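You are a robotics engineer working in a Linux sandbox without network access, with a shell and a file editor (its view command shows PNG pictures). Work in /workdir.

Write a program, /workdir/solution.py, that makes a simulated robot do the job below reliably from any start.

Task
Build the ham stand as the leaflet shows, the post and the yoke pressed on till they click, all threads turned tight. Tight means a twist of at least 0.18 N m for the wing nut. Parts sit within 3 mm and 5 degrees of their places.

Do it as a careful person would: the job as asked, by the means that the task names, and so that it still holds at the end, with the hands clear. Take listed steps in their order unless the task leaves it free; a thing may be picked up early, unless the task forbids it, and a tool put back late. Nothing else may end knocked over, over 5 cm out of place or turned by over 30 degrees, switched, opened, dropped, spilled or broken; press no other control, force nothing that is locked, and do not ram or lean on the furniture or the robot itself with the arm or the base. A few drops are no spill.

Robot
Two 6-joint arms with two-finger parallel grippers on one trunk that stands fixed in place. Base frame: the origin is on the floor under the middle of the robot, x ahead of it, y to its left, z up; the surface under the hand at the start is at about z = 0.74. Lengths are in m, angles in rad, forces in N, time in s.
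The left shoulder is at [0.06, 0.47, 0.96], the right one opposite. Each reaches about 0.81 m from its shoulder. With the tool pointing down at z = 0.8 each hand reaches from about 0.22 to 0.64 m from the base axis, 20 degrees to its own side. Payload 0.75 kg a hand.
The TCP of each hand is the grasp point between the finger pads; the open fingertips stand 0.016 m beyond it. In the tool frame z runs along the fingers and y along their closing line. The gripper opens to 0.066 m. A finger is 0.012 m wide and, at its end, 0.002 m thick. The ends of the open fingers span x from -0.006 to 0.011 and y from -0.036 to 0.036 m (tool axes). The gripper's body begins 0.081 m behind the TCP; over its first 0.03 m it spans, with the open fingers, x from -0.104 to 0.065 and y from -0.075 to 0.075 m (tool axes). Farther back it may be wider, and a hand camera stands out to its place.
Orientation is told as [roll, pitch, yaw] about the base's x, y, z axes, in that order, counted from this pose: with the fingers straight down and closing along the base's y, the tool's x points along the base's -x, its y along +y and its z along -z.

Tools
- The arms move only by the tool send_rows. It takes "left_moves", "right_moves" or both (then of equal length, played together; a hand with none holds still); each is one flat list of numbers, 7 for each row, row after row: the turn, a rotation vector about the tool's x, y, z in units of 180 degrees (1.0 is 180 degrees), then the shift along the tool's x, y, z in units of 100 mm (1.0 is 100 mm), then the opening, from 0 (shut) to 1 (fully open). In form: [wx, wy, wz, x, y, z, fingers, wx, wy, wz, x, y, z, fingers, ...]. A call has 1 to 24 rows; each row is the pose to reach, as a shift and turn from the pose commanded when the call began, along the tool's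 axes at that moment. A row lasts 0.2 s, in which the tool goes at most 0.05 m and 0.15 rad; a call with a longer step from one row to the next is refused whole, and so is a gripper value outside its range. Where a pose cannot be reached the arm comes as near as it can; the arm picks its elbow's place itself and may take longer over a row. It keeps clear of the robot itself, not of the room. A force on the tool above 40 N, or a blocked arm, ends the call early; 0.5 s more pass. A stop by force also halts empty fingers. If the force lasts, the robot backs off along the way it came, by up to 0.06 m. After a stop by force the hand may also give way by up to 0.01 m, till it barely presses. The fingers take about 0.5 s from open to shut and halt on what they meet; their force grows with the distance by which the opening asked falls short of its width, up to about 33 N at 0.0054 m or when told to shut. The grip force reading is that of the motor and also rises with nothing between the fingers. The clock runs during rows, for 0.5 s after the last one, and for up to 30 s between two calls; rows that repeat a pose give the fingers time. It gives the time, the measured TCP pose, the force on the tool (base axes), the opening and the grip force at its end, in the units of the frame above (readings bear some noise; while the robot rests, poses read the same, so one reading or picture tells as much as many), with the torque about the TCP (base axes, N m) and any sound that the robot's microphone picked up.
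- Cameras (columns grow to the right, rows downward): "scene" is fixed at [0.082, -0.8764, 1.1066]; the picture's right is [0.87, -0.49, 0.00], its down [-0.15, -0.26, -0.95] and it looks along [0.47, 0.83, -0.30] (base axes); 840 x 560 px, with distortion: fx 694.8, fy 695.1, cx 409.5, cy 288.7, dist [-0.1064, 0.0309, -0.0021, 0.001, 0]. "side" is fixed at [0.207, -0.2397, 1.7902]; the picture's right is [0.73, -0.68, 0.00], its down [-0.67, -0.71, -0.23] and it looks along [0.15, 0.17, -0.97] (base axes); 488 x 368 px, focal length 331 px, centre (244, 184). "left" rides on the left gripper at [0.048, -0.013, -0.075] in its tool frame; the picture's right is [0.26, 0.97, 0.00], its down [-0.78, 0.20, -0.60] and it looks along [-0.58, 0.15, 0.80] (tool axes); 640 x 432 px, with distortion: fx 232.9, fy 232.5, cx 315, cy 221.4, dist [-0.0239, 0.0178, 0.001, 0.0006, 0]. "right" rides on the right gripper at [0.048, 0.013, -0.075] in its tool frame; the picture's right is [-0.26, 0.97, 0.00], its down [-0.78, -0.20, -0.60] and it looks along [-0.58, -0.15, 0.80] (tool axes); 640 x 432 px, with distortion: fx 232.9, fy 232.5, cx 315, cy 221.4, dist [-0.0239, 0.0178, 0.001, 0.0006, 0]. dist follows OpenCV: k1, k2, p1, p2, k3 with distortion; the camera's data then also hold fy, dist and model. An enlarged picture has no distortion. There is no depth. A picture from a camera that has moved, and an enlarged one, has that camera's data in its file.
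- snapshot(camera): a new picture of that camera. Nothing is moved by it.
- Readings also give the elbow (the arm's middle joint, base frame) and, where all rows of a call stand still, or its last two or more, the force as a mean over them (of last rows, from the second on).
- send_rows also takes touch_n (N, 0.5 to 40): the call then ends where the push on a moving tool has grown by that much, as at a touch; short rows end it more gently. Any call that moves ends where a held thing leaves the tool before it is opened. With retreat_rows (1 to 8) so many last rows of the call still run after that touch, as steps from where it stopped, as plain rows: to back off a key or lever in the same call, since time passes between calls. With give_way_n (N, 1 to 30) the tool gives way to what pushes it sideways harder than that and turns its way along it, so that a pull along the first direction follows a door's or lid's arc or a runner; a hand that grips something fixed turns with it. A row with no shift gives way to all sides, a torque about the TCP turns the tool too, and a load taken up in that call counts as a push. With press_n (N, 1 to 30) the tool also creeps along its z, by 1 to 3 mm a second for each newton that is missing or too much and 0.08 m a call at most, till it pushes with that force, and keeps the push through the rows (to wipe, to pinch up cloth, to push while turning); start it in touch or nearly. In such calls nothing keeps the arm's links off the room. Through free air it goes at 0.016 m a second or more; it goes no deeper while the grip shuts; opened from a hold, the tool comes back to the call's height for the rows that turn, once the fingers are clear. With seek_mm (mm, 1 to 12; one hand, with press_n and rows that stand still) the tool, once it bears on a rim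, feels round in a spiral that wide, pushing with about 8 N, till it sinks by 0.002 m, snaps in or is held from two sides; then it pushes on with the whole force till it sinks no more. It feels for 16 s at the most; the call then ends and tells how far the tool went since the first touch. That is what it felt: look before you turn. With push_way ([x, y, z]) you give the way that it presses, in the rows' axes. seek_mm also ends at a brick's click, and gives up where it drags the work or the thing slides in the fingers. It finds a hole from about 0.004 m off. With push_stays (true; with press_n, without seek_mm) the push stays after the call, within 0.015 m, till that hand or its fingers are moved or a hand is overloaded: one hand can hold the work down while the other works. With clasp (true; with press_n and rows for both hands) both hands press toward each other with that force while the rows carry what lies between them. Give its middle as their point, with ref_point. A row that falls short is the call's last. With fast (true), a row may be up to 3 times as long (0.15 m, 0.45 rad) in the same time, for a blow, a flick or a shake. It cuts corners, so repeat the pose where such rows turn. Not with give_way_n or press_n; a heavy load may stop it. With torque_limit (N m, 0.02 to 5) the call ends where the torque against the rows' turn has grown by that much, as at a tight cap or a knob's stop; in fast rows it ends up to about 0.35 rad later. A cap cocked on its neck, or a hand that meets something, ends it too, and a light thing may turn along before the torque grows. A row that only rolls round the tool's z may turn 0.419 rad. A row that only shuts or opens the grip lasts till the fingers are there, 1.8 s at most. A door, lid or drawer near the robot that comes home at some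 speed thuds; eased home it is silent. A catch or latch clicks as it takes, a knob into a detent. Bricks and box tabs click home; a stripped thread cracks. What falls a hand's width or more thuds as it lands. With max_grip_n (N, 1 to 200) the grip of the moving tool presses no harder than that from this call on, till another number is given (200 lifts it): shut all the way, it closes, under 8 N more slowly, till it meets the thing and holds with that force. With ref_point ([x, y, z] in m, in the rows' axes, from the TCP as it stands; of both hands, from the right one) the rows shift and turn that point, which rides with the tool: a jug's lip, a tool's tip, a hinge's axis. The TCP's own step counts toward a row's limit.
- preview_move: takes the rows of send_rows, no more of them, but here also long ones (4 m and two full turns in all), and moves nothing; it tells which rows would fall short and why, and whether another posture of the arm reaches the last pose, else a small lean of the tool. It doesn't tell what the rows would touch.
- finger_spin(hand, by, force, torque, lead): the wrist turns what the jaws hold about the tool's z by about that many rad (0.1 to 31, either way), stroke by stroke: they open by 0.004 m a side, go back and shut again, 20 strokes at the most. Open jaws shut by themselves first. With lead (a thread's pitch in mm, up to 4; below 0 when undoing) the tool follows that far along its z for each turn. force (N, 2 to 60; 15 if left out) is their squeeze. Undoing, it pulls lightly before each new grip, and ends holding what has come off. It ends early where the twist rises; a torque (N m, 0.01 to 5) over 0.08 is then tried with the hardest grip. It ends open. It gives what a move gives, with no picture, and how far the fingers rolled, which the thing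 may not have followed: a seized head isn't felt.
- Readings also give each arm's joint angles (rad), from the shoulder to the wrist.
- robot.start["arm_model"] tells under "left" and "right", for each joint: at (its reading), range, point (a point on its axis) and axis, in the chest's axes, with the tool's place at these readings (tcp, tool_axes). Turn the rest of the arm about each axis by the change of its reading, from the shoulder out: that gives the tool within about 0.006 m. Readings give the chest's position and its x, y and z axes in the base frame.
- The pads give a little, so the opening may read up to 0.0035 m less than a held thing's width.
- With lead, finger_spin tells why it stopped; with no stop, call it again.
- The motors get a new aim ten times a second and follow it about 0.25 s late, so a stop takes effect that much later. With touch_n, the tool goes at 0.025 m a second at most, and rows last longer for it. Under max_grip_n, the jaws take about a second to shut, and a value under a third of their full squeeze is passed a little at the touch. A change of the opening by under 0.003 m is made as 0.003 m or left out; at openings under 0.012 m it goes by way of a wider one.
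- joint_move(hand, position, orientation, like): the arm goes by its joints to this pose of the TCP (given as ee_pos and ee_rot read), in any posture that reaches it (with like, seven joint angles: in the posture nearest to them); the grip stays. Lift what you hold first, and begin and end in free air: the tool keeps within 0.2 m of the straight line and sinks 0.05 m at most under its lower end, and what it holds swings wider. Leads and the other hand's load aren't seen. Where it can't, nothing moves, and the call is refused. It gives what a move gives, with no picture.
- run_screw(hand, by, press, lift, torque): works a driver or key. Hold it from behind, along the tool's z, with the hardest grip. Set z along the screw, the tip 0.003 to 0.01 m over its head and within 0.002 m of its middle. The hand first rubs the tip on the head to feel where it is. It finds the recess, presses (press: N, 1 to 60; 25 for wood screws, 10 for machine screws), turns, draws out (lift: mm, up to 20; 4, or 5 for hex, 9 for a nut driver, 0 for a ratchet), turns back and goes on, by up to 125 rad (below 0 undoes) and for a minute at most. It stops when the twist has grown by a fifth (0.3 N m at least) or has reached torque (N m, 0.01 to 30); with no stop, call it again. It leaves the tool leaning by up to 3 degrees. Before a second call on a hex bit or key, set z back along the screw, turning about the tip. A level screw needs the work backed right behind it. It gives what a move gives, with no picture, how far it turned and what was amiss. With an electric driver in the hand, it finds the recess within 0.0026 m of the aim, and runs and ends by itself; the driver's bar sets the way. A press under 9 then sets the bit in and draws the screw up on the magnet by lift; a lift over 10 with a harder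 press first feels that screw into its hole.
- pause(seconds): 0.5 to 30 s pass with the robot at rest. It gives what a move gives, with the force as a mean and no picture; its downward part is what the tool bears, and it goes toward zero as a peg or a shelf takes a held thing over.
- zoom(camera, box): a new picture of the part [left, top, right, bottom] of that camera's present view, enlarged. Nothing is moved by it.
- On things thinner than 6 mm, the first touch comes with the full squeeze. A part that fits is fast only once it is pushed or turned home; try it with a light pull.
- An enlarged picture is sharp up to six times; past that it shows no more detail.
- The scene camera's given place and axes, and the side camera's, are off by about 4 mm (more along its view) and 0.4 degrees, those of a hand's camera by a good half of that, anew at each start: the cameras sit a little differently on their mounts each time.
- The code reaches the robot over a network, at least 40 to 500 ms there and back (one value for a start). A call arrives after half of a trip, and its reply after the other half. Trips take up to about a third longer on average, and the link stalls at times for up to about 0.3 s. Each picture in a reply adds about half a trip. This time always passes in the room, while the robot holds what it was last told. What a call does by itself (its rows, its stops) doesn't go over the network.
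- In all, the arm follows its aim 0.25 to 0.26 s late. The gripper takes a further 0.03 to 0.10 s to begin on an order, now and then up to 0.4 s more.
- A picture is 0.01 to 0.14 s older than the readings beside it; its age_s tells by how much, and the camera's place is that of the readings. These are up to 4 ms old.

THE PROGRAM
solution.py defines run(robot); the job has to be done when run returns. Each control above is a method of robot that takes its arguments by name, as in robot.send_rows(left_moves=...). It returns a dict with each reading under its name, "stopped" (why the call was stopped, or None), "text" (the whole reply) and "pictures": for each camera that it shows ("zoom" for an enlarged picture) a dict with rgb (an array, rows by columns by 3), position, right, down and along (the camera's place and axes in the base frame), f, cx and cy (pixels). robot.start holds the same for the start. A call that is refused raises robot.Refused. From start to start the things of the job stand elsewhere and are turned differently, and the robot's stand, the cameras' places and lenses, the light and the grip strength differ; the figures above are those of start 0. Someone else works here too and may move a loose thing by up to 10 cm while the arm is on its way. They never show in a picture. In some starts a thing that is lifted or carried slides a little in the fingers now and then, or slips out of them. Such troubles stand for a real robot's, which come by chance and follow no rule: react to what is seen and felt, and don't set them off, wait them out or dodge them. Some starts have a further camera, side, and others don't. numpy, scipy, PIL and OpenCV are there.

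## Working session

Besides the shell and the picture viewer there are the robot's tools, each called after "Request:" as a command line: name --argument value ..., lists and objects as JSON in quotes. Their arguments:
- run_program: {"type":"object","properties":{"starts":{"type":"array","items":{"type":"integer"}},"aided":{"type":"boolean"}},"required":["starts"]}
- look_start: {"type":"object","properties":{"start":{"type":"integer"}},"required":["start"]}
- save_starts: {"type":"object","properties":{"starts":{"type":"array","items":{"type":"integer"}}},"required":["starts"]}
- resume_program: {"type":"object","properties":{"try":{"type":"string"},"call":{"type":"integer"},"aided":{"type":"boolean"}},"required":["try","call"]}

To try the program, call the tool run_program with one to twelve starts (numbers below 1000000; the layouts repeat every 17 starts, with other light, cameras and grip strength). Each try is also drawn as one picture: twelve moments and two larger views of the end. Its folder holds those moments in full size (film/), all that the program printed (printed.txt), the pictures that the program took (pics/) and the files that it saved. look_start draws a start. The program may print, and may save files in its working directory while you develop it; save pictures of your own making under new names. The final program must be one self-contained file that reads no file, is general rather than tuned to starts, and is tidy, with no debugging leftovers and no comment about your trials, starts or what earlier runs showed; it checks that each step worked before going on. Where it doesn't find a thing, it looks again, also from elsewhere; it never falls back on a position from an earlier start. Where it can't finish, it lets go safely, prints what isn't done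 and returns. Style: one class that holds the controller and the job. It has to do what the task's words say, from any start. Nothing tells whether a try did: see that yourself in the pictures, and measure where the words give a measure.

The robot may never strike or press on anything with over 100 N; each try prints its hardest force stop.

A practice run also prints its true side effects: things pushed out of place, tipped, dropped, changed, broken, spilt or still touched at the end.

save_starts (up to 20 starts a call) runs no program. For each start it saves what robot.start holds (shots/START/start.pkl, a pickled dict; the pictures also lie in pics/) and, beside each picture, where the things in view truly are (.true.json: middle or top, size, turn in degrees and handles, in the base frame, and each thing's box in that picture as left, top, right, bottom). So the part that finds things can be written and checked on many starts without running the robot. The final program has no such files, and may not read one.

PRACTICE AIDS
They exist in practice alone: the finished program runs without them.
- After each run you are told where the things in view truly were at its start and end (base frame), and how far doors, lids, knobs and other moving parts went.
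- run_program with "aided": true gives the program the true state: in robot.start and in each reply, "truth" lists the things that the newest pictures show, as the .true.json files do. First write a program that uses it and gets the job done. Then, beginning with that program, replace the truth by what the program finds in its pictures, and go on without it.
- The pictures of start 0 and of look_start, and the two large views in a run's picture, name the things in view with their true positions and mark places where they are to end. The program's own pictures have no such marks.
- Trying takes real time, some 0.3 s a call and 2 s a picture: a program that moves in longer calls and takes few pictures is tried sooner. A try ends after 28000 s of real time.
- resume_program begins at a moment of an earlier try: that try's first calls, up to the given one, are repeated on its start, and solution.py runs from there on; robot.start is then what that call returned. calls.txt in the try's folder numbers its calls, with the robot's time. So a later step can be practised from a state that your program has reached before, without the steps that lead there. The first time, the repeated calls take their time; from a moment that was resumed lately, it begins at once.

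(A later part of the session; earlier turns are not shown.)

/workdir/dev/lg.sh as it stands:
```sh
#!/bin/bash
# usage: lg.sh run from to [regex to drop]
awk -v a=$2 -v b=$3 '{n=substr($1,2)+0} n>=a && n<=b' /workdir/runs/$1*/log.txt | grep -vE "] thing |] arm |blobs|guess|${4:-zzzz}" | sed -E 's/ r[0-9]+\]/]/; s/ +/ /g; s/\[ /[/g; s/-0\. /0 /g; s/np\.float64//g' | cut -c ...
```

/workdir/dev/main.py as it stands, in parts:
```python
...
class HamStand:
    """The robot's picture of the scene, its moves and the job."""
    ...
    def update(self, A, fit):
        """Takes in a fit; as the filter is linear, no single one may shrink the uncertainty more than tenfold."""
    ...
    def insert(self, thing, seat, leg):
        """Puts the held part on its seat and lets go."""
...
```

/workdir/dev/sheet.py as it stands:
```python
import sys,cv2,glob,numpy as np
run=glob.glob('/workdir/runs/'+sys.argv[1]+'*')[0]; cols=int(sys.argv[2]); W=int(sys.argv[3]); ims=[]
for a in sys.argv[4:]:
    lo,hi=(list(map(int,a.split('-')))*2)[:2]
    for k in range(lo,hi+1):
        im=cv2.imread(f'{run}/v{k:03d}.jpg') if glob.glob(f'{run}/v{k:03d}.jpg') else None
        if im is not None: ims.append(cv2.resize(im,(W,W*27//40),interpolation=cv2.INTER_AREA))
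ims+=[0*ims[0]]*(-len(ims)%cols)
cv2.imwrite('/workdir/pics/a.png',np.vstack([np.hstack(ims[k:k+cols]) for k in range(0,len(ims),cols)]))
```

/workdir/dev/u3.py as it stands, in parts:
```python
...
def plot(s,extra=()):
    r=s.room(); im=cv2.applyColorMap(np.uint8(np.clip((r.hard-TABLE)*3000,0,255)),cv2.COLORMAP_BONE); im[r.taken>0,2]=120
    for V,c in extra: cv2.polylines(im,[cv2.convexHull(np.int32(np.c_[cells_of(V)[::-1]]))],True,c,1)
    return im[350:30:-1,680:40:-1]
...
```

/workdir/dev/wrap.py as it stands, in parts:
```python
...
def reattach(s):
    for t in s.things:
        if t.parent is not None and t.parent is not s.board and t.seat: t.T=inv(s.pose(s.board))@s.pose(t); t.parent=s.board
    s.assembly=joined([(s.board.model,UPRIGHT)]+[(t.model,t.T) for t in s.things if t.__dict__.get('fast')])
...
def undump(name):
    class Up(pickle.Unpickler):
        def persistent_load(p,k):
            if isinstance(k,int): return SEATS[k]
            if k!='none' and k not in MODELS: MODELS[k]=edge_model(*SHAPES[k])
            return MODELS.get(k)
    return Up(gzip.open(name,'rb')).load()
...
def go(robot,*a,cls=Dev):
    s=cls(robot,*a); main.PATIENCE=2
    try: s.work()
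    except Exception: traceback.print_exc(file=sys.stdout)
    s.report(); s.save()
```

```bash
cd /workdir; cat src/f_handle.py; dev/lg.sh 026 436 446
```

```text
    # ------------------------------------------------------------ handling

    def station(self, arm, x, y, z, yaw, lean, roll):
        side = SIDES[arm.name]
        return shift((x, side * y, z)) @ turn(Z, -side * yaw) @ turn(Y, -lean) @ turn(X, side * roll) @ DOWN

    def retire(self, *arms):
        for arm in arms:
            T = self.station(arm, *AT_REST)
            if norm(offset(self.pose(arm.tool), T)[:3]) > 0.03:
                self.travel(arm, T, FULL_OPENING)

    def look(self, camera, *things, around=None):
        """Measures things in one picture, enlarged around some points or around the first thing."""
        view = self.take(camera, self.corners(things[0]) if around is None else around)
        return [self.measure(view, thing) for thing in things]

    def confirm(self, arm, thing, around=None, least=SEEN):
        """Measures a thing from the hand; one that doesn't show there counts as lost."""
        if (self.look(arm.camera, thing, around=around)[0] or 0) < least:
            thing.found = False
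            raise RuntimeError(f'the {thing.name} is not where it was')

    def reach(self, thing, leg):
        """Brings the open fingers to a hold on a thing, steering by the hand's camera."""
        arm, hold = leg.arm, leg.hold
        least, thing.sought = SEEN if thing.sought or thing.seat else SURE, False

        def around():
            return apply(self.pose(thing) @ hold, box(*[(-60, 60)] * 3) * MM) if thing is self.board else None

        self.retire(*(other for other in self.arms if other is not arm and not other.leg))
        for _ in range(2):
            target = self.pose(thing) @ hold
            self.travel(arm, backed(target, APPROACH), leg.opening)
            self.confirm(arm, thing, around(), least)
            if norm(offset(target, self.pose(thing) @ hold) / spread(15, 12)) < 1:
                break
        arm.leg = leg
        self.glide(arm, backed(self.pose(thing) @ hold, 0.02))
        self.confirm(arm, thing, around())
        self.glide(arm, backed(self.pose(thing) @ hold, 0.001), 0.005)
        for _ in range(2):
            self.look(arm.camera, thing, around=around())
            target = self.pose(thing) @ hold
            if not self.trim(arm, target, target[:3, 3], COARSE):
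                break

    def grip(self, arm):
        self.set_fingers(arm, 0)
        return -5 * MM < arm.gap - arm.leg.width < 2 * MM

    def let_go(self, arm):
        self.relax(arm)
        self.set_fingers(arm, arm.leg.opening)
        arm.held = None
        self.refresh(arm)

    def back_off(self, arm):
        arm.leg = None
        self.glide(arm, backed(self.pose(arm.tool), APPROACH))

    def pick(self, thing, leg):
        """Takes a part and lifts it."""
        arm = leg.arm
        if arm.held is thing:
            return
        self.reach(thing, leg)
        if not self.grip(arm):
            thing.doubts[leg.index] += 2
            self.loosen(thing, 3 * ON_SUPPORT)
            raise RuntimeError(f'the fingers missed the {thing.name}')
        tool = self.pose(arm.tool)
        error = offset(np.eye(4), inv(tool) @ self.pose(thing) @ leg.hold) * [1, 0, 1, 0, 1, 0]
        self.put(thing, arm.tool, tool @ nudge(np.eye(4), error) @ inv(leg.hold), IN_HAND, 1)
        arm.held = thing
        self.glide(arm, raised(tool, LIFT))
        self.check_hold(arm)

    def check_hold(self, arm):
        if arm.gap < arm.leg.width - 5 * MM:
            raise RuntimeError(f'the {arm.held.name} slipped out')
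        if (self.look(arm.camera, arm.held)[0] or 0) < SEEN:
            self.loosen(arm.held, 8 * IN_HAND)
            self.look(arm.camera, arm.held)

    def set_down(self, thing, leg):
        """Puts the held part down on the table or on the board."""
        arm = leg.arm
        support = self.board if apply(leg.goal, thing.model.corners)[:, 2].min() > TABLE + 0.012 else None
        self.travel(arm, raised(leg.goal, LIFT) @ inv(thing.T))
        self.check_hold(arm)
        view = self.take(arm.camera)
        for other in self.things:
            if other.found and not other.fast and other is not thing:
                self.measure(view, other)
        self.glide(arm, raised(leg.goal, 0.008) @ inv(thing.T))
        self.glide(arm, raised(leg.goal, -0.003) @ inv(thing.T), 0.003)
        error = offset(leg.goal, self.pose(thing)) * [1, 1, 0, 0, 0, 1]
        self.let_go(arm)
        self.put(thing, support, nudge(leg.goal, error), ON_SUPPORT, 3)
        self.back_off(arm)
        self.confirm(arm, thing)
        thing.sought = True

    def off_seat(self, thing, goal):
        """How a part lies off its goal, in the board's axes."""
        return offset(goal, inv(self.pose(self.board)) @ self.pose(thing))

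    def study(self, arm, seat):
        """Measures the held part against what it goes on."""
        place = apply(self.pose(self.board) @ seat.T, box(*[(-55, 55)] * 2, (-10, 20)) * MM)
        self.look(arm.camera, arm.held, self.board, around=np.r_[self.corners(arm.held), place])

    def over(self, arm, goal, height, aside=0):
        """The pose of the tool that has the held part at some height over its goal."""
        return self.pose(self.board) @ shift(height * UP + aside) @ goal @ inv(arm.held.T)

    def aim(self, arm, goal, height, aside=0):
        T, part = self.over(arm, goal, height, aside), arm.held
        return self.trim(arm, T, apply(T @ part.T, part.model.corners[:, 2].min() * UP), FINE)

    def bear_down(self, arm, goal, height, force):
        T = self.over(arm, goal, height)
        self.push(arm, T, force, (T @ arm.held.T)[:3, 3])

    def height_over(self, arm, seat, goal):
        self.study(arm, seat)
        return self.off_seat(arm.held, goal)[Z]

    def peck(self, arm, seat, goal, aside):
        """Lowers the held part a little, and tells whether it has begun to go on."""
        for reach in (0.006, 0.009):
            self.aim(arm, goal, seat.depth - reach, aside)
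            sunk = seat.depth - self.height_over(arm, seat, goal)
            if not 0.001 < sunk < 0.003:
                break
        return sunk > 0.003

    def start_thread(self, arm, seat, goal, aside):
        """Turns the held nut on its stud under a light push, and tells whether it then withstands a light pull."""
        self.aim(arm, goal, seat.depth - 0.004, aside)
        if self.height_over(arm, seat, goal) > seat.depth - 0.0003:
            self.bear_down(arm, goal, seat.depth - 0.002, 2)
        if self.roll(arm, STROKE + 1, 0):
            raise RuntimeError('the nut jams')
        self.glide(arm, raised(self.pose(arm.tool), 0.004))
        if self.height_over(arm, seat, goal) < seat.depth + 0.0005:
            return True
        self.roll(arm, -STROKE, 0)
        return False

    def engage(self, arm, seat, goal):
        """Brings the held part over its seat and tries, a little aside if need be, until it has begun to go on."""
        self.travel(arm, self.over(arm, goal, seat.depth + LIFT, seat.sideways))
        self.check_hold(arm)
        self.measure(self.take(arm.camera), self.board)
        self.study(arm, seat)
        self.glide(arm, self.over(arm, goal, seat.depth + 0.006, seat.sideways), 0.008)
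        if seat.sideways.any():
            self.study(arm, seat)
            self.glide(arm, self.over(arm, goal, seat.depth + 0.005, 0.05 * seat.sideways), 0.005)
        for attempt in range(6):
            aside = min(attempt // 2, 1) * 0.0012 * np.array([np.cos(2.4 * attempt), np.sin(2.4 * attempt), 0])
            for _ in range(2):
                self.study(arm, seat)
                if not self.aim(arm, goal, seat.depth + 0.003, aside):
                    break
            if (self.start_thread if seat.fastening == 'thread' else self.peck)(arm, seat, goal, aside):
                return
            self.aim(arm, goal, seat.depth + 0.004)
        raise RuntimeError(f'the {arm.held.name} does not go on')

    def sink(self, arm, seat, goal):
        """Pushes the held part right down, or at least down to where it has to click."""
        for force in (3, 10, 16):
            self.bear_down(arm, goal, 0, force)
            self.relax(arm)
            height = self.height_over(arm, seat, goal)
            if self.clicked if seat.fastening else height < 0.0015:
                return
        if height > (0.005 if seat.fastening else 0.0025):
            raise RuntimeError(f'the {arm.held.name} sticks on the way')

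    def insert(self, thing, seat, leg):
        """Puts the held part on its seat and lets go."""
        arm, goal = leg.arm, inv(self.pose(self.board)) @ leg.goal
        self.clicked = False
        if seat.fastening == 'thread':
            self.engage(arm, seat, goal @ turn(Z, self.joints_at(arm, leg.goal @ leg.hold)[5] + STROKE))
        else:
            self.engage(arm, seat, goal)
            self.sink(arm, seat, goal)
        T = self.pose(thing)
        self.let_go(arm)
        thing.seat = seat
        self.put(thing, self.board, T, ANY_WAY, 1)
        self.back_off(arm)
        if seat.fastening == 'thread':
            self.centre(thing, seat.depth - 0.0018)
        elif self.clicked or not seat.fastening:
            self.settle(thing, arm)

    def centre(self, thing, height):
        """Notes that a part is on its seat, at some height; only one that can swivel keeps its heading."""
        seat, turned = thing.seat, heading(thing.T)
        turned = turned if seat.play[5] > np.radians(1) else np.pi * round(turned / np.pi)
        self.put(thing, self.board, self.pose(self.board) @ raised(seat.T, height) @ turn(Z, turned), seat.play, 1)

    def check_seat(self, thing, camera):
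        """Makes sure that a part is at its place; one that is not has to be put on again."""
        self.set_fast(thing, False)
        score = self.look(camera, self.board, thing, around=self.corners(thing))[1] or 0
        if score < SEEN and not self.find_on_seat(camera, thing):
            thing.found = False
            raise RuntimeError(f'the {thing.name} does not show at its place')
        errors = np.array([self.off_seat(thing, thing.seat.T @ S) for S in PARTS[thing.name].symmetries])
        errors[:, 5] *= thing.name not in ('ring', 'nut')
        if abs(errors / spread(2.5, 3.5)).max(1).min() > 1:
            thing.seat = thing.seat if thing.seat.fastening else None
            raise RuntimeError(f'the {thing.name} sits askew')
        self.set_fast(thing, True)

    def set_fast(self, thing, fast):
        thing.fast = fast
        self.assembly = joined([(self.board.model, UPRIGHT)] + [(part.model, part.T) for part in self.things if part.fast])

    def settle(self, thing, arm):
        self.centre(thing, 0)
        self.check_seat(thing, arm.camera)

    def press_home(self, thing):
        """Presses on a part's top with the shut fingers, harder and harder, until it clicks."""
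        leg = self.fastening_hold(thing, 0.0)
        arm, self.clicked = leg.arm, False
        self.reach(thing, leg)
        tip = apply(self.pose(arm.tool), FINGER_END * MM)
        self.push(arm, raised(self.pose(thing) @ leg.hold, -0.003), 3, tip)
        for force in (14, 20, 26, 30, 33, 33):
            if not self.clicked:
                self.press(arm, force, tip)
        self.relax(arm)
        self.back_off(arm)
        self.settle(thing, arm)

    def twist(self, arm):
        return self.reply[arm.name + '_ft_torque'][Z]

    def tighten(self, nut):
        """Runs a nut down by half turns of its hub; when it gets hard to turn, goes on in small steps till it is tight."""
        leg = self.fastening_hold(nut, CLEAR_OF_WINGS)
        arm, friction = leg.arm, []
        self.reach(nut, leg)
        for _ in range(18):
            before, tight = arm.q[5], False
            stopped = self.roll(arm, STROKE, 0, torque_limit=0.15)
            if not stopped:
                friction.append(self.twist(arm))
            while stopped and not tight and arm.command[5] < STROKE + 1 and arm.gap > 0.01:
                self.roll(arm, arm.command[5] + 0.025, 0)
                tight = self.twist(arm) > TIGHT + np.median(friction or [0.2])
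            turned, after = (arm.q[5] - before) * (arm.gap > 0.01), arm.q[5]
            nut.T = nut.T @ turn(Z, -turned)
            self.centre(nut, max(0, self.off_seat(nut, nut.seat.T)[Z] - PITCH * turned / (2 * np.pi)))
            if stopped:
                self.set_fingers(arm, CLEAR_OF_WINGS)
                self.anchor(arm)
            if tight and self.off_seat(nut, nut.seat.T)[Z] < 0.002:
                self.back_off(arm)
                self.find_on_seat(arm.camera, nut)
                self.settle(nut, arm)
                return
            self.roll(arm, after - np.pi, CLEAR_OF_WINGS)
            around = apply(self.pose(nut), box(*[(-50, 50)] * 3) * MM)
            if (self.look(arm.camera, self.board, nut, around=around)[1] or 0) < SURE:
                if not self.find_on_seat(arm.camera, nut):
                    nut.found = False
                    raise RuntimeError('the nut does not show on its stud')
            T = min(self.pose(nut) @ nut.seat.holds, key=lambda T: abs(self.joints_at(arm, T)[5] + STROKE))
            if abs(self.joints_at(arm, T)[5] - arm.q[5]) > 0.3:
                self.roll(arm, self.joints_at(arm, T)[5], CLEAR_OF_WINGS)
            self.trim(arm, T, T[:3, 3], spread((1.2, 1.2, 1.5), (2, 2, 10)))
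        raise RuntimeError('the nut does not get tight')

    def slide(self, path):
        """Slides the board along a path by those of its handles that are within reach."""
        handles = [handle for handle in self.handles_for(path, self.room(self.board)) if handle.cost < np.inf]
        for handle in handles:
            self.reach(self.board, handle)
        for handle in handles:
            if not self.grip(handle.arm):
                raise RuntimeError('the fingers missed the board')
        start = self.pose(self.board)
        moves = between(start, path[-1], int(norm((path[-1] - start)[:3, 3]) / 0.008) + 3) @ inv(start)
        tools = [self.pose(handle.arm.tool) for handle in handles]
        try:
            self.follow(*((handle.arm, self.joints_at(handle.arm, moves @ T)) for handle, T in zip(handles, tools)))
        finally:
            handle, T = max(zip(handles, tools), key=lambda pair: pair[0].arm.gap)
            moved = self.pose(handle.arm.tool) @ inv(T) @ start
            self.put(self.board, None, nudge(start, offset(start, moved) * [1, 1, 0, 0, 0, 1]), ON_SUPPORT, 4)
        for handle in handles:
            self.let_go(handle.arm)
        for handle in handles:
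            self.back_off(handle.arm)
            self.confirm(handle.arm, self.board)
[436 802s] roll to -1.59 q6 -1.585 M -0.12 gap 55.7
[437 802s] v437 right board 0.79 n 642 d [1.2 -1.4 -0.3 -0.1 0 -0.3] m2 2 
[437 802s] v437 right nut 0.91 n 133 d [-0.1 -0.1 0. 0.1 0 6.5] m2 3 
[437 802s] trim [-0.2 0.2 -1.1 0.1 0. 8.5] -> ok
[438 802s] !! send_rows stopped in row 4 (right hand): the torque grew by the amount asked; the commanded pose is now the measured one {'stopped in row 4 (right hand)': '
[438 805s] roll to 1.57 q6 -1.038 M -0.32 gap 17.7
[439 806s] roll to -1.01 q6 -1.042 M 0.22 gap 17.4
[440 807s] roll to -0.99 q6 -1.019 M 0.30 gap 17.4
[441 808s] roll to -0.96 q6 -0.998 M 0.39 gap 17.4
[442 810s] roll to -0.94 q6 -0.976 M 0.34 gap 17.4
[443 811s] roll to -0.91 q6 -0.953 M 0.33 gap 17.4
[444 812s] roll to -0.89 q6 -0.930 M 0.49 gap 17.4
[444 812s] centre 0.0
[445 813s] set_fingers right ask 56.0 gap 56.5 F 0.0
```

```bash
cd /workdir; cat > solution.py <<'E'
import sys; sys.path.insert(0,'/workdir/dev')
import wrap
def run(robot): wrap.go(robot)
E
```

```text
(no output)
```

Request:
run_program --starts '[103,104,108,110]'

```text
start 103: the program ran to its end; ended at 545 s after 329 calls; force stops 0; side effects: none; picture: runs/027_start103/film.png
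truly, at the start (base frame, m): ham stand board middle [0.557, 0.003, 0.764], turned -94.0 degrees; glide ring middle [0.549, 0.281, 0.744], turned 139.0 degrees; swivel cradle middle [0.442, 0.273, 0.76], turned -116.0 degrees; wooden brace middle [0.359, 0.137, 0.749], turned -76.0 degrees; clamp bar middle [0.66, -0.313, 0.747], turned -148.0 degrees; wooden post middle [0.394, -0.111, 0.754], turned -97.0 degrees; hoof yoke middle [0.476, -0.282, 0.756], turned -72.0 degrees; wing nut middle [0.38, 0.043, 0.751], turned 76.0 degrees; wing nut middle [0.313, 0.394, 0.751], turned -39.0 degrees; sealing ring middle [0.375, -0.44, 0.76], turned 90.0 degrees; star disc middle [0.46, -0.44, 0.761], turned 90.0 degrees; disc board middle [0.46, -0.44, 0.749], turned -90.0 degrees; ribbon disc middle [0.545, -0.44, 0.761], turned 90.0 degrees
truly, at the end (base frame, m): ham stand board middle [0.462, -0.142, 0.764], turned -101.0 degrees; glide ring middle [0.48, -0.054, 0.772], turned -178.0 degrees; swivel cradle middle [0.479, -0.054, 0.797], turned 79.0 degrees; wooden brace middle [0.442, -0.238, 0.798], turned -102.0 degrees; clamp bar middle [0.66, -0.313, 0.747], turned -148.0 degrees; wooden post middle [0.434, -0.28, 0.836], turned 78.0 degrees; hoof yoke middle [0.434, -0.28, 0.944], turned -102.0 degrees; wing nut middle [0.38, 0.043, 0.751], turned 76.0 degrees; wing nut middle [0.313, 0.394, 0.751], turned -39.0 degrees; sealing ring middle [0.375, -0.44, 0.76], turned 90.0 degrees; star disc middle [0.46, -0.44, 0.761], turned 90.0 degrees; folded blue t-shirt middle [0.4, 0.575, 0.771], turned -89.0 degrees; handle knob middle [0.365, -0.57, 0.749], turned 90.0 degrees; disc board middle [0.46, -0.44, 0.749], turned -90.0 degrees; folded white t-shirt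 middle [0.41, 0.579, 0.75], turned -91.0 degrees; ribbon disc middle [0.545, -0.44, 0.761], turned 90.0 degrees
Mishap: there is no way to bring the bar to its place
Mishap: there is no way to bring the bar to its place
Mishap: there is no way to bring the bar to its place
Not done: bar, nut, nut

start 104: the program ran to its end; ended at 948 s after 554 calls; force stops 0; side effects: none; picture: runs/027_start104/film.png
truly, at the start (base frame, m): ham stand board middle [0.572, 0.046, 0.764], turned -92.0 degrees; glide ring middle [0.439, 0.184, 0.744], turned 47.0 degrees; swivel cradle middle [0.424, 0.32, 0.76], turned 118.0 degrees; wooden brace middle [0.364, 0.1, 0.749], turned -94.0 degrees; clamp bar middle [0.606, -0.274, 0.747], turned 105.0 degrees; wooden post middle [0.431, -0.092, 0.754], turned -85.0 degrees; hoof yoke middle [0.335, -0.026, 0.756], turned 156.0 degrees; wing nut middle [0.414, 0.447, 0.751], turned -178.0 degrees; wing nut middle [0.332, 0.33, 0.751], turned -53.0 degrees; sealing ring middle [0.425, -0.39, 0.76], turned 90.0 degrees; star disc middle [0.51, -0.39, 0.761], turned 90.0 degrees; disc board middle [0.51, -0.39, 0.749], turned -90.0 degrees
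truly, at the end (base frame, m): ham stand board middle [0.485, -0.13, 0.764], turned -98.0 degrees; glide ring middle [0.498, -0.042, 0.772], turned 168.0 degrees; swivel cradle middle [0.498, -0.041, 0.797], turned -98.0 degrees; wooden brace middle [0.471, -0.227, 0.798], turned -98.0 degrees; clamp bar middle [0.466, -0.269, 0.965], turned 82.0 degrees; wooden post middle [0.465, -0.269, 0.836], turned 82.0 degrees; hoof yoke middle [0.465, -0.269, 0.944], turned -98.0 degrees; wing nut middle [0.423, -0.263, 0.984], turned 113.0 degrees; wing nut middle [0.506, -0.275, 0.984], turned -73.0 degrees; sealing ring middle [0.425, -0.39, 0.76], turned 90.0 degrees; handle knob middle [0.415, -0.52, 0.749], turned 90.0 degrees; star disc middle [0.51, -0.39, 0.761], turned 90.0 degrees; disc board middle [0.51, -0.39, 0.749], turned -90.0 degrees; folded blue t-shirt middle [0.45, 0.625, 0.771], turned -89.0 degrees; cross handle middle [0.42, -0.635, 0.747], turned -84.0 degrees; folded white t-shirt middle [0.46, 0.63, 0.75], turned -91.0 degrees
The ham stand is built.

start 108: the program ran to its end; ended at 1139 s after 653 calls; force stops 0; side effects: none; picture: runs/027_start108/film.png
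truly, at the start (base frame, m): ham stand board middle [0.624, 0.088, 0.764], turned -89.0 degrees; glide ring middle [0.654, 0.423, 0.744], turned -36.0 degrees; swivel cradle middle [0.523, 0.362, 0.76], turned -63.0 degrees; wooden brace middle [0.428, 0.104, 0.749], turned -114.0 degrees; clamp bar middle [0.388, -0.113, 0.747], turned -34.0 degrees; wooden post middle [0.486, -0.073, 0.754], turned -93.0 degrees; hoof yoke middle [0.598, -0.248, 0.756], turned -172.0 degrees; wing nut middle [0.48, 0.254, 0.751], turned 123.0 degrees; wing nut middle [0.53, 0.452, 0.751], turned -108.0 degrees
truly, at the end (base frame, m): ham stand board middle [0.442, -0.134, 0.764], turned -91.0 degrees; glide ring middle [0.444, -0.044, 0.772], turned -53.0 degrees; swivel cradle middle [0.444, -0.044, 0.797], turned -91.0 degrees; wooden brace middle [0.442, -0.231, 0.798], turned -91.0 degrees; clamp bar middle [0.441, -0.274, 0.965], turned -91.0 degrees; wooden post middle [0.441, -0.274, 0.836], turned 89.0 degrees; hoof yoke middle [0.441, -0.274, 0.944], turned -91.0 degrees; wing nut middle [0.483, -0.274, 0.984], turned 117.0 degrees; wing nut middle [0.399, -0.273, 0.984], turned -64.0 degrees; sealing ring middle [0.475, -0.39, 0.76], turned 90.0 degrees; handle knob middle [0.465, -0.52, 0.749], turned 90.0 degrees; star disc middle [0.56, -0.39, 0.761], turned 90.0 degrees; folded blue t-shirt middle [0.5, 0.625, 0.771], turned -89.0 degrees; disc board middle [0.56, -0.39, 0.749], turned -90.0 degrees; cross handle middle [0.47, -0.635, 0.747], turned -84.0 degrees; folded white t-shirt middle [0.51, 0.629, 0.75], turned -91.0 degrees
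Mishap: the brace is not where it was
The ham stand is built.

start 110: the program ran to its end; ended at 312 s after 172 calls; force stops 0; side effects: none; picture: runs/027_start110/film.png
truly, at the start (base frame, m): ham stand board middle [0.593, 0.102, 0.764], turned -91.0 degrees; glide ring middle [0.494, 0.458, 0.744], turned 21.0 degrees; swivel cradle middle [0.382, 0.23, 0.76], turned -107.0 degrees; wooden brace middle [0.399, 0.142, 0.749], turned -81.0 degrees; clamp bar middle [0.636, -0.25, 0.747], turned 3.0 degrees; wooden post middle [0.364, -0.052, 0.754], turned -104.0 degrees; hoof yoke middle [0.524, -0.185, 0.756], turned -143.0 degrees; wing nut middle [0.454, 0.374, 0.751], turned -98.0 degrees; wing nut middle [0.379, 0.373, 0.751], turned -82.0 degrees; sealing ring middle [0.425, -0.39, 0.76], turned 90.0 degrees; star disc middle [0.51, -0.39, 0.761], turned 90.0 degrees; disc board middle [0.51, -0.39, 0.749], turned -90.0 degrees
truly, at the end (base frame, m): ham stand board middle [0.421, -0.116, 0.764], turned -91.0 degrees; glide ring middle [0.422, -0.025, 0.772], turned -167.0 degrees; swivel cradle middle [0.365, 0.142, 0.76], turned 149.0 degrees; wooden brace middle [0.323, 0.144, 0.749], turned -177.0 degrees; clamp bar middle [0.636, -0.25, 0.747], turned 3.0 degrees; wooden post middle [0.541, 0.4, 0.754], turned 59.0 degrees; hoof yoke middle [0.557, -0.5, 0.756], turned -90.0 degrees; wing nut middle [0.454, 0.374, 0.751], turned -98.0 degrees; wing nut middle [0.379, 0.373, 0.751], turned -82.0 degrees; sealing ring middle [0.425, -0.39, 0.76], turned 90.0 degrees; handle knob middle [0.415, -0.52, 0.749], turned 90.0 degrees; star disc middle [0.51, -0.39, 0.761], turned 90.0 degrees; disc board middle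 [0.51, -0.39, 0.749], turned -90.0 degrees; folded blue t-shirt middle [0.45, 0.625, 0.771], turned -89.0 degrees; cross handle middle [0.42, -0.635, 0.747], turned -84.0 degrees; folded white t-shirt middle [0.46, 0.629, 0.75], turned -91.0 degrees
Mishap: the yoke is not where it was
Mishap: the cradle is not where it was
Mishap: there is no way to bring the cradle to its place
Mishap: there is no way to bring the cradle to its place
Not done: cradle, post, brace, yoke, bar, nut, nut
```

```bash
cd /workdir; for r in 103 104 108 110; do tail -n 1 runs/027_start$r/log.txt | cut -c1-60; ls -l --time-style=full-iso runs/027_start$r/log.txt runs/027_start$r/v00* | head -2; done; cat dev/lg.sh; grep -n "TROUBLE" runs/027_start*/log.txt | cut -c1-260
```

```text
[329 545s r800] SAVED 
-rw-r--r-- 1 agent agent 45915 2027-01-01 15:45:41.362822667 +0000 runs/027_start103/log.txt
-rw-r--r-- 1 agent agent 88120 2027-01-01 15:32:29.534789269 +0000 runs/027_start103/v004.jpg
[554 948s r1619] SAVED 
-rw-r--r-- 1 agent agent 75946 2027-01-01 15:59:20.306857209 +0000 runs/027_start104/log.txt
-rw-r--r-- 1 agent agent 86719 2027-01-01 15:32:30.100900960 +0000 runs/027_start104/v004.jpg
[653 1139s r1807] SAVED 
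-rw-r--r-- 1 agent agent 86859 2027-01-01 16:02:30.446865228 +0000 runs/027_start108/log.txt
-rw-r--r-- 1 agent agent 97486 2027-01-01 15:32:30.561461939 +0000 runs/027_start108/v004.jpg
[172 312s r423] SAVED 
-rw-r--r-- 1 agent agent 26539 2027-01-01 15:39:25.130806798 +0000 runs/027_start110/log.txt
-rw-r--r-- 1 agent agent 76291 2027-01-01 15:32:30.122350255 +0000 runs/027_start110/v004.jpg
#!/bin/bash
# usage: lg.sh run from to [regex to drop]
awk -v a=$2 -v b=$3 '{n=substr($1,2)+0} n>=a && n<=b' /workdir/runs/$1*/log.txt | grep -vE "] thing |] arm |blobs|guess|${4:-zzzz}" | sed -E 's/ r[0-9]+\]/]/; s/ +/ /g; s/\[ /[/g; s/-0\. /0 /g; s/np\.float64//g' | cut -c1-${5:-170}
runs/027_start103/log.txt:568:[322 532s r789] TROUBLE there is no way to bring the bar to its place [('step', 1717), ('mount', 1671)]
runs/027_start103/log.txt:569:[324 535s r791] TROUBLE there is no way to bring the bar to its place [('step', 1717), ('mount', 1671)]
runs/027_start103/log.txt:570:[326 537s r793] TROUBLE there is no way to bring the bar to its place [('step', 1717), ('mount', 1671)]
runs/027_start108/log.txt:435:[251 432s r584] TROUBLE the brace is not where it was [('step', 1717), ('mount', 1672), ('pick', 1363), ('reach', 1331), ('confirm', 1317)]
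runs/027_start110/log.txt:187:[76 132s r183] TROUBLE the yoke is not where it was [('step', 1716), ('bring_board_near', 1661), ('park', 1649), ('pick', 1363), ('reach', 1331), ('confirm', 1317)]
runs/027_start110/log.txt:307:[161 297s r408] TROUBLE the cradle is not where it was [('step', 1717), ('mount', 1672), ('pick', 1363), ('reach', 1331), ('confirm', 1317)]
runs/027_start110/log.txt:326:[167 303s r417] TROUBLE there is no way to bring the cradle to its place [('step', 1717), ('mount', 1671)]
runs/027_start110/log.txt:327:[169 306s r419] TROUBLE there is no way to bring the cradle to its place [('step', 1717), ('mount', 1671)]
```

View /workdir/runs/027_start104/film.png

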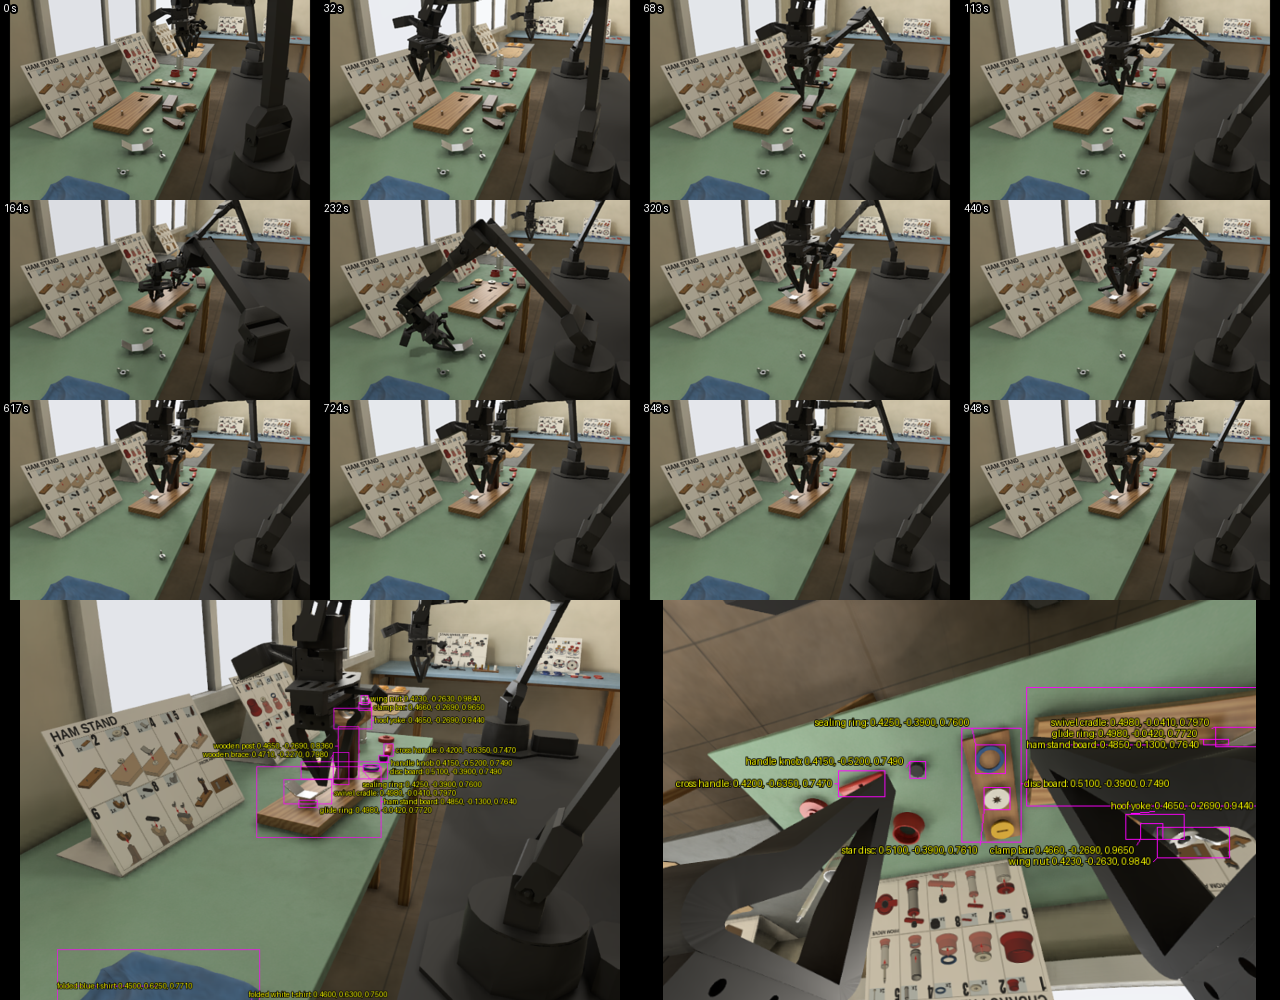

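```bash
cd /workdir; cat dev/u3.py | head -50; dev/lg.sh 027_start110 60 175 "follow| v[0-9]+ |doubt|trim|set_fingers" 150
```

```text
import time; t=time.time()
from wrap import *
print('import',time.time()-t,{k:len(p.grasps.T) for k,p in PARTS.items() if k!='board'},[len(h.T) for h in HANDLES])
import json
def fake(n):
    """state from the truth of a start; obstacles carved from truth boxes"""
    st=pickle.load(open(f'/workdir/shots/{n}/start.pkl','rb')); s=HamStand(Bag(start=st)); T={}
    for f in glob.glob(f'/workdir/shots/{n}/pics/*.true.json'):
        for t in json.load(open(f))['things']: T[t['name'],tuple(t['centre'])]=t
    sol=[]
    for (name,c),t in T.items():
        th=next((x for x in s.things if TRUE[x.name]==name and not x.found),None); R=turn(Z,np.radians(t['yaw']))
        if th is None: sol.append(apply(shift(c)@R,box(*[(-d/2,d/2) for d in t['size']]))); continue
        cands=[R@PARTS[th.name].rests[-1][0]] if t['tilt']<45 else [turn(Z,k*np.pi/2)@R@r for k in range(4) for r,_ in PARTS[th.name].rests if abs(r[2,2])<.5]
        v=view_of(st['pictures']['side']); best=None
        for P in cands:
            P=raised(P,TABLE); P[:2,3]+=np.array(c[:2])-apply(P,th.model.centre)[:2]
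            f=fit_edges(v,th.model,P,np.diag(spread(4,(.3,.3,1))**2),[]) if len(cands)>1 else None; sc=f.score if f else 0
            if best is None or sc>best[0]: best=sc,P
        s.put(th,None,best[1],ON_SUPPORT,1)
    H=heights_of(*[V for V in sol if V[:,2].min()<.9])[::2,::2]; s.unknown=(H[...,None]>LEVELS+.001)|(VOXELS[...,0]<.26)
    for a in s.arms: a.q=s.joints_at(a,shift((.3,.42*SIDES[a.name],1.03))@DOWN); s.refresh(a)
    return s
def plot(s,extra=()):
    r=s.room(); im=cv2.applyColorMap(np.uint8(np.clip((r.hard-TABLE)*3000,0,255)),cv2.COLORMAP_BONE); im[r.taken>0,2]=120
    for V,c in extra: cv2.polylines(im,[cv2.convexHull(np.int32(np.c_[cells_of(V)[::-1]]))],True,c,1)
    return im[350:30:-1,680:40:-1]
if __name__=='__main__':
  ims=[]
  for n in range(17):
    s=fake(n); t=time.time(); w=s.work_place()
    if not w: print(n,'none',[x.found for x in s.things]); continue
    B=w.path[-1]; print(n,'%.1fs'%(time.time()-t),'post',apply(B,MORTISE*MM)[:2],'turn %.0f'%np.degrees(offset(w.path[0],B)[5]),'seat %.1f'%s.seat_effort(B[None])[0],[x.name for x in w.in_way],[round(float(c.cost),1) for c in s.handles_for(w.path,s.room(s.board,*w.in_way))])
    ims.append(cv2.resize(plot(s,[(apply(B,s.board.model.solids[0]),(0,255,0))]),None,fx=.6,fy=.6,interpolation=cv2.INTER_AREA))
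  ims+=[0*ims[0]]*3; cv2.imwrite('../pics/a.png',np.vstack([np.hstack(ims[k:k+4]) for k in range(0,len(ims)-3,4)]))
[64 107s] > set_down brace
[73 123s] > pick yoke right g19 legs 1 last 1 goal [0.56 -0.46 0.76] lean 0
[76 132s] TROUBLE the yoke is not where it was [('step', 1716), ('bring_board_near', 1661), ('park', 1649), ('pick', 1363), ('reach', 1331), ('confirm
[78 135s] > find yoke
[82 139s] > pick yoke right g19 legs 1 last 1 goal [0.56 -0.46 0.76] lean 0
[91 160s] > set_down yoke
[100 176s] > slide [0.59 -0.04 0.77] -> [0.42 -0.26 0.77]
[128 232s] > pick ring left g6 legs 1 last 1 goal [0.42 -0.03 0.77] lean 10
[139 258s] > insert ring lean 10
[151 279s] height_over [0 -0.3 17. 0.4 0. 0. ]
[152 281s] push 3 N: left [0. 0 -0.4 -0.1 0.1 0 ] F [-7.6, 9.8, 5.3]
[154 283s] height_over [0.5 0.7 1.3 0.5 0.4 0.4]
[157 288s] centre 0.0
[157 288s] set_fast False
[158 288s] set_fast ('ring', array([-0.3, -0.2, 0.1, 0. , 0 , -104.7]))
[158 288s] > pick cradle left g7 legs 1 last 1 goal [0.42 -0.03 0.78] lean 20
[161 297s] TROUBLE the cradle is not where it was [('step', 1717), ('mount', 1672), ('pick', 1363), ('reach', 1331), ('confirm', 1317)]
[163 299s] > find cradle
[167 303s] TROUBLE there is no way to bring the cradle to its place [('step', 1717), ('mount', 1671)]
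[169 306s] TROUBLE there is no way to bring the cradle to its place [('step', 1717), ('mount', 1671)]
[172 312s] SAVED 
```

```bash
cd /workdir/dev; cat > w1.py <<'E'
from u3 import *
def load(run,k):
    s=HamStand.__new__(HamStand); s.__dict__.update(undump(glob.glob(f'/workdir/runs/{run}*/state{k:03d}.pkl')[0])); reattach(s); return s
if __name__=='__main__':
  ims=[]
  for run,k in(('027_start103',322),('027_start110',167)):
    s=load(run,k); ims.append(plot(s))
  cv2.imwrite('../pics/a.png',np.vstack(ims))
E
python3 w1.py; cd ..; dev/lg.sh 027_start110 74 82 "follow" 150;  dev/lg.sh 027_start108 238 256 "follow" 150
```

```text
import 0.829171895980835 {'ring': 10, 'cradle': 10, 'post': 73, 'brace': 130, 'yoke': 42, 'bar': 30, 'nut': 11} [240, 59]
[76 132s] v76 right yoke 0.62 0.62 n 518 d [-1.5 0.1 -1. 0 0.2 0.1] m2 1 
[76 132s] TROUBLE the yoke is not where it was [('step', 1716), ('bring_board_near', 1661), ('park', 1649), ('pick', 1363), ('reach', 1331), ('confirm
[78 135s] > find yoke
[79 135s] v79 right board 0.93 n 45 d [-0.3 0.1 0.3 0. -0.1 0.1] m2 1 
[79 135s] v79 right bar 0.95 n 92 d [0.2 0.2 0.2 -0.1 0. 0. ] m2 1 
[81 139s] v81 right board 0.91 n 302 d [0.1 1.7 0.9 0.1 -0.1 0.1] m2 1 
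[81 139s] v81 right post 0.60 0.61 n 102 d [-0.5 -0.2 -0.2 0 0. 0.4] m2 2 
[81 139s] v81 right bar 0.94 n 81 d [0.1 0.1 -0.1 0. 0 0. ] m2 0 
[82 139s] v82 right yoke 0.67 0.67 n 575 d [0 0. 0. 0 0 0.1] m2 0 
[82 139s] > pick yoke right g19 legs 1 last 1 goal [0.56 -0.46 0.76] lean 0
[238 409s] push 3 N: left [0.3 0.8 0.3 0.1 0.1 0 ] F [-7.6, 0.0, 10.0]
[240 410s] v240 right post 0.88 n 188 d [0. 0. 0 0. 0. -0.] m2 0 
[240 410s] v240 right board 1.01 n 88 d [-0.4 0.2 0.1 0. 0. 0.1] m2 1 
[240 410s] doubt 0.48
[240 410s] height_over [-0.9 0.2 0.5 -0.1 0.1 0 ]
[241 410s] !! send_rows None {'heard': 'snap'} heard: snap
[241 412s] push 10 N: left [0.3 0.2 -0.8 -0.4 -0.1 -0.1] F [0.4, -0.2, 11.8]
[243 413s] v243 right post 0.69 0.83 n 162 d [-0.1 -0.1 0.3 0.9 0.1 0 ] m2 0 MOVED
[243 413s] v243 right board 1.01 n 88 d [0.4 -0.2 0.1 0 0 0 ] m2 1 
[243 413s] doubt 1.91
[243 413s] height_over [-0.9 -0.1 -0.7 0 0.5 -0.1]
[245 416s] set_fingers right ask 66.0 gap 66.1 F 0.0
[246 418s] centre 0.0
[246 418s] set_fast False
[247 418s] v247 right board 0.95 n 287 d [0.4 0.3 1.1 0.1 -0.1 0. ] m2 1 
[247 418s] v247 right post 0.87 n 291 d [-0.2 0.3 0.6 -0.1 -0.1 0 ] m2 3 
[247 418s] set_fast ('post', array([-0.2, 0 , 0.3, 0. , 0 , 0 ]))
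[247 418s] > pick brace left g48 legs 3 last 0 goal [0.42 0.16 0.76] lean 40
[251 432s] v251 left brace 0.00 0.06 n 436 d [0. -0.9 0.7 -0.1 0. 0. ] REJ 
[251 432s] TROUBLE the brace is not where it was [('step', 1717), ('mount', 1672), ('pick', 1363), ('reach', 1331), ('confirm', 1317)]
[253 434s] > find brace
[254 434s] v254 left board 0.92 n 142 d [-1. -0.4 0.1 0 0 -0.1] m2 1 
[254 434s] v254 left yoke 0.89 n 14 d [0.9 0.4 -0.1 0 0. 0.1] m2 2 
```

View /workdir/pics/a.png

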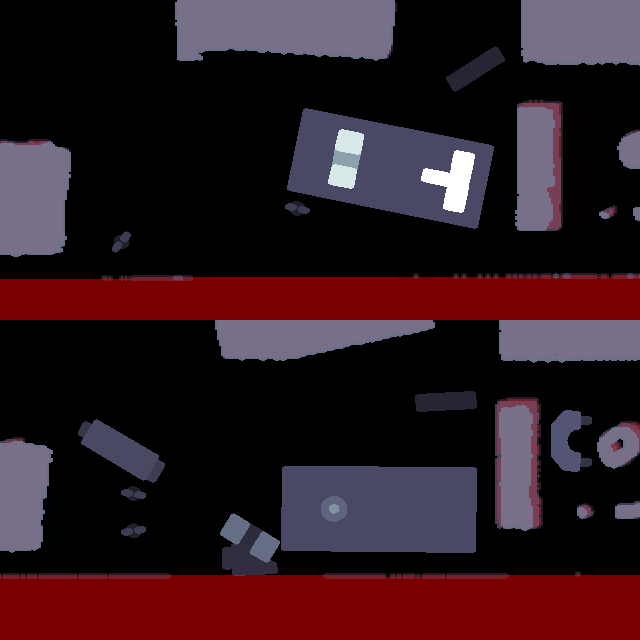

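```bash
cd /workdir; ls runs/027_start110/v1[56]*; python3 dev/sheet.py 027_start110 2 600 76 161 164 167
```

```text
runs/027_start110/v151.jpg
runs/027_start110/v154.jpg
runs/027_start110/v158.jpg
runs/027_start110/v161.jpg
runs/027_start110/v164.jpg
runs/027_start110/v166.jpg
runs/027_start110/v167.jpg
```

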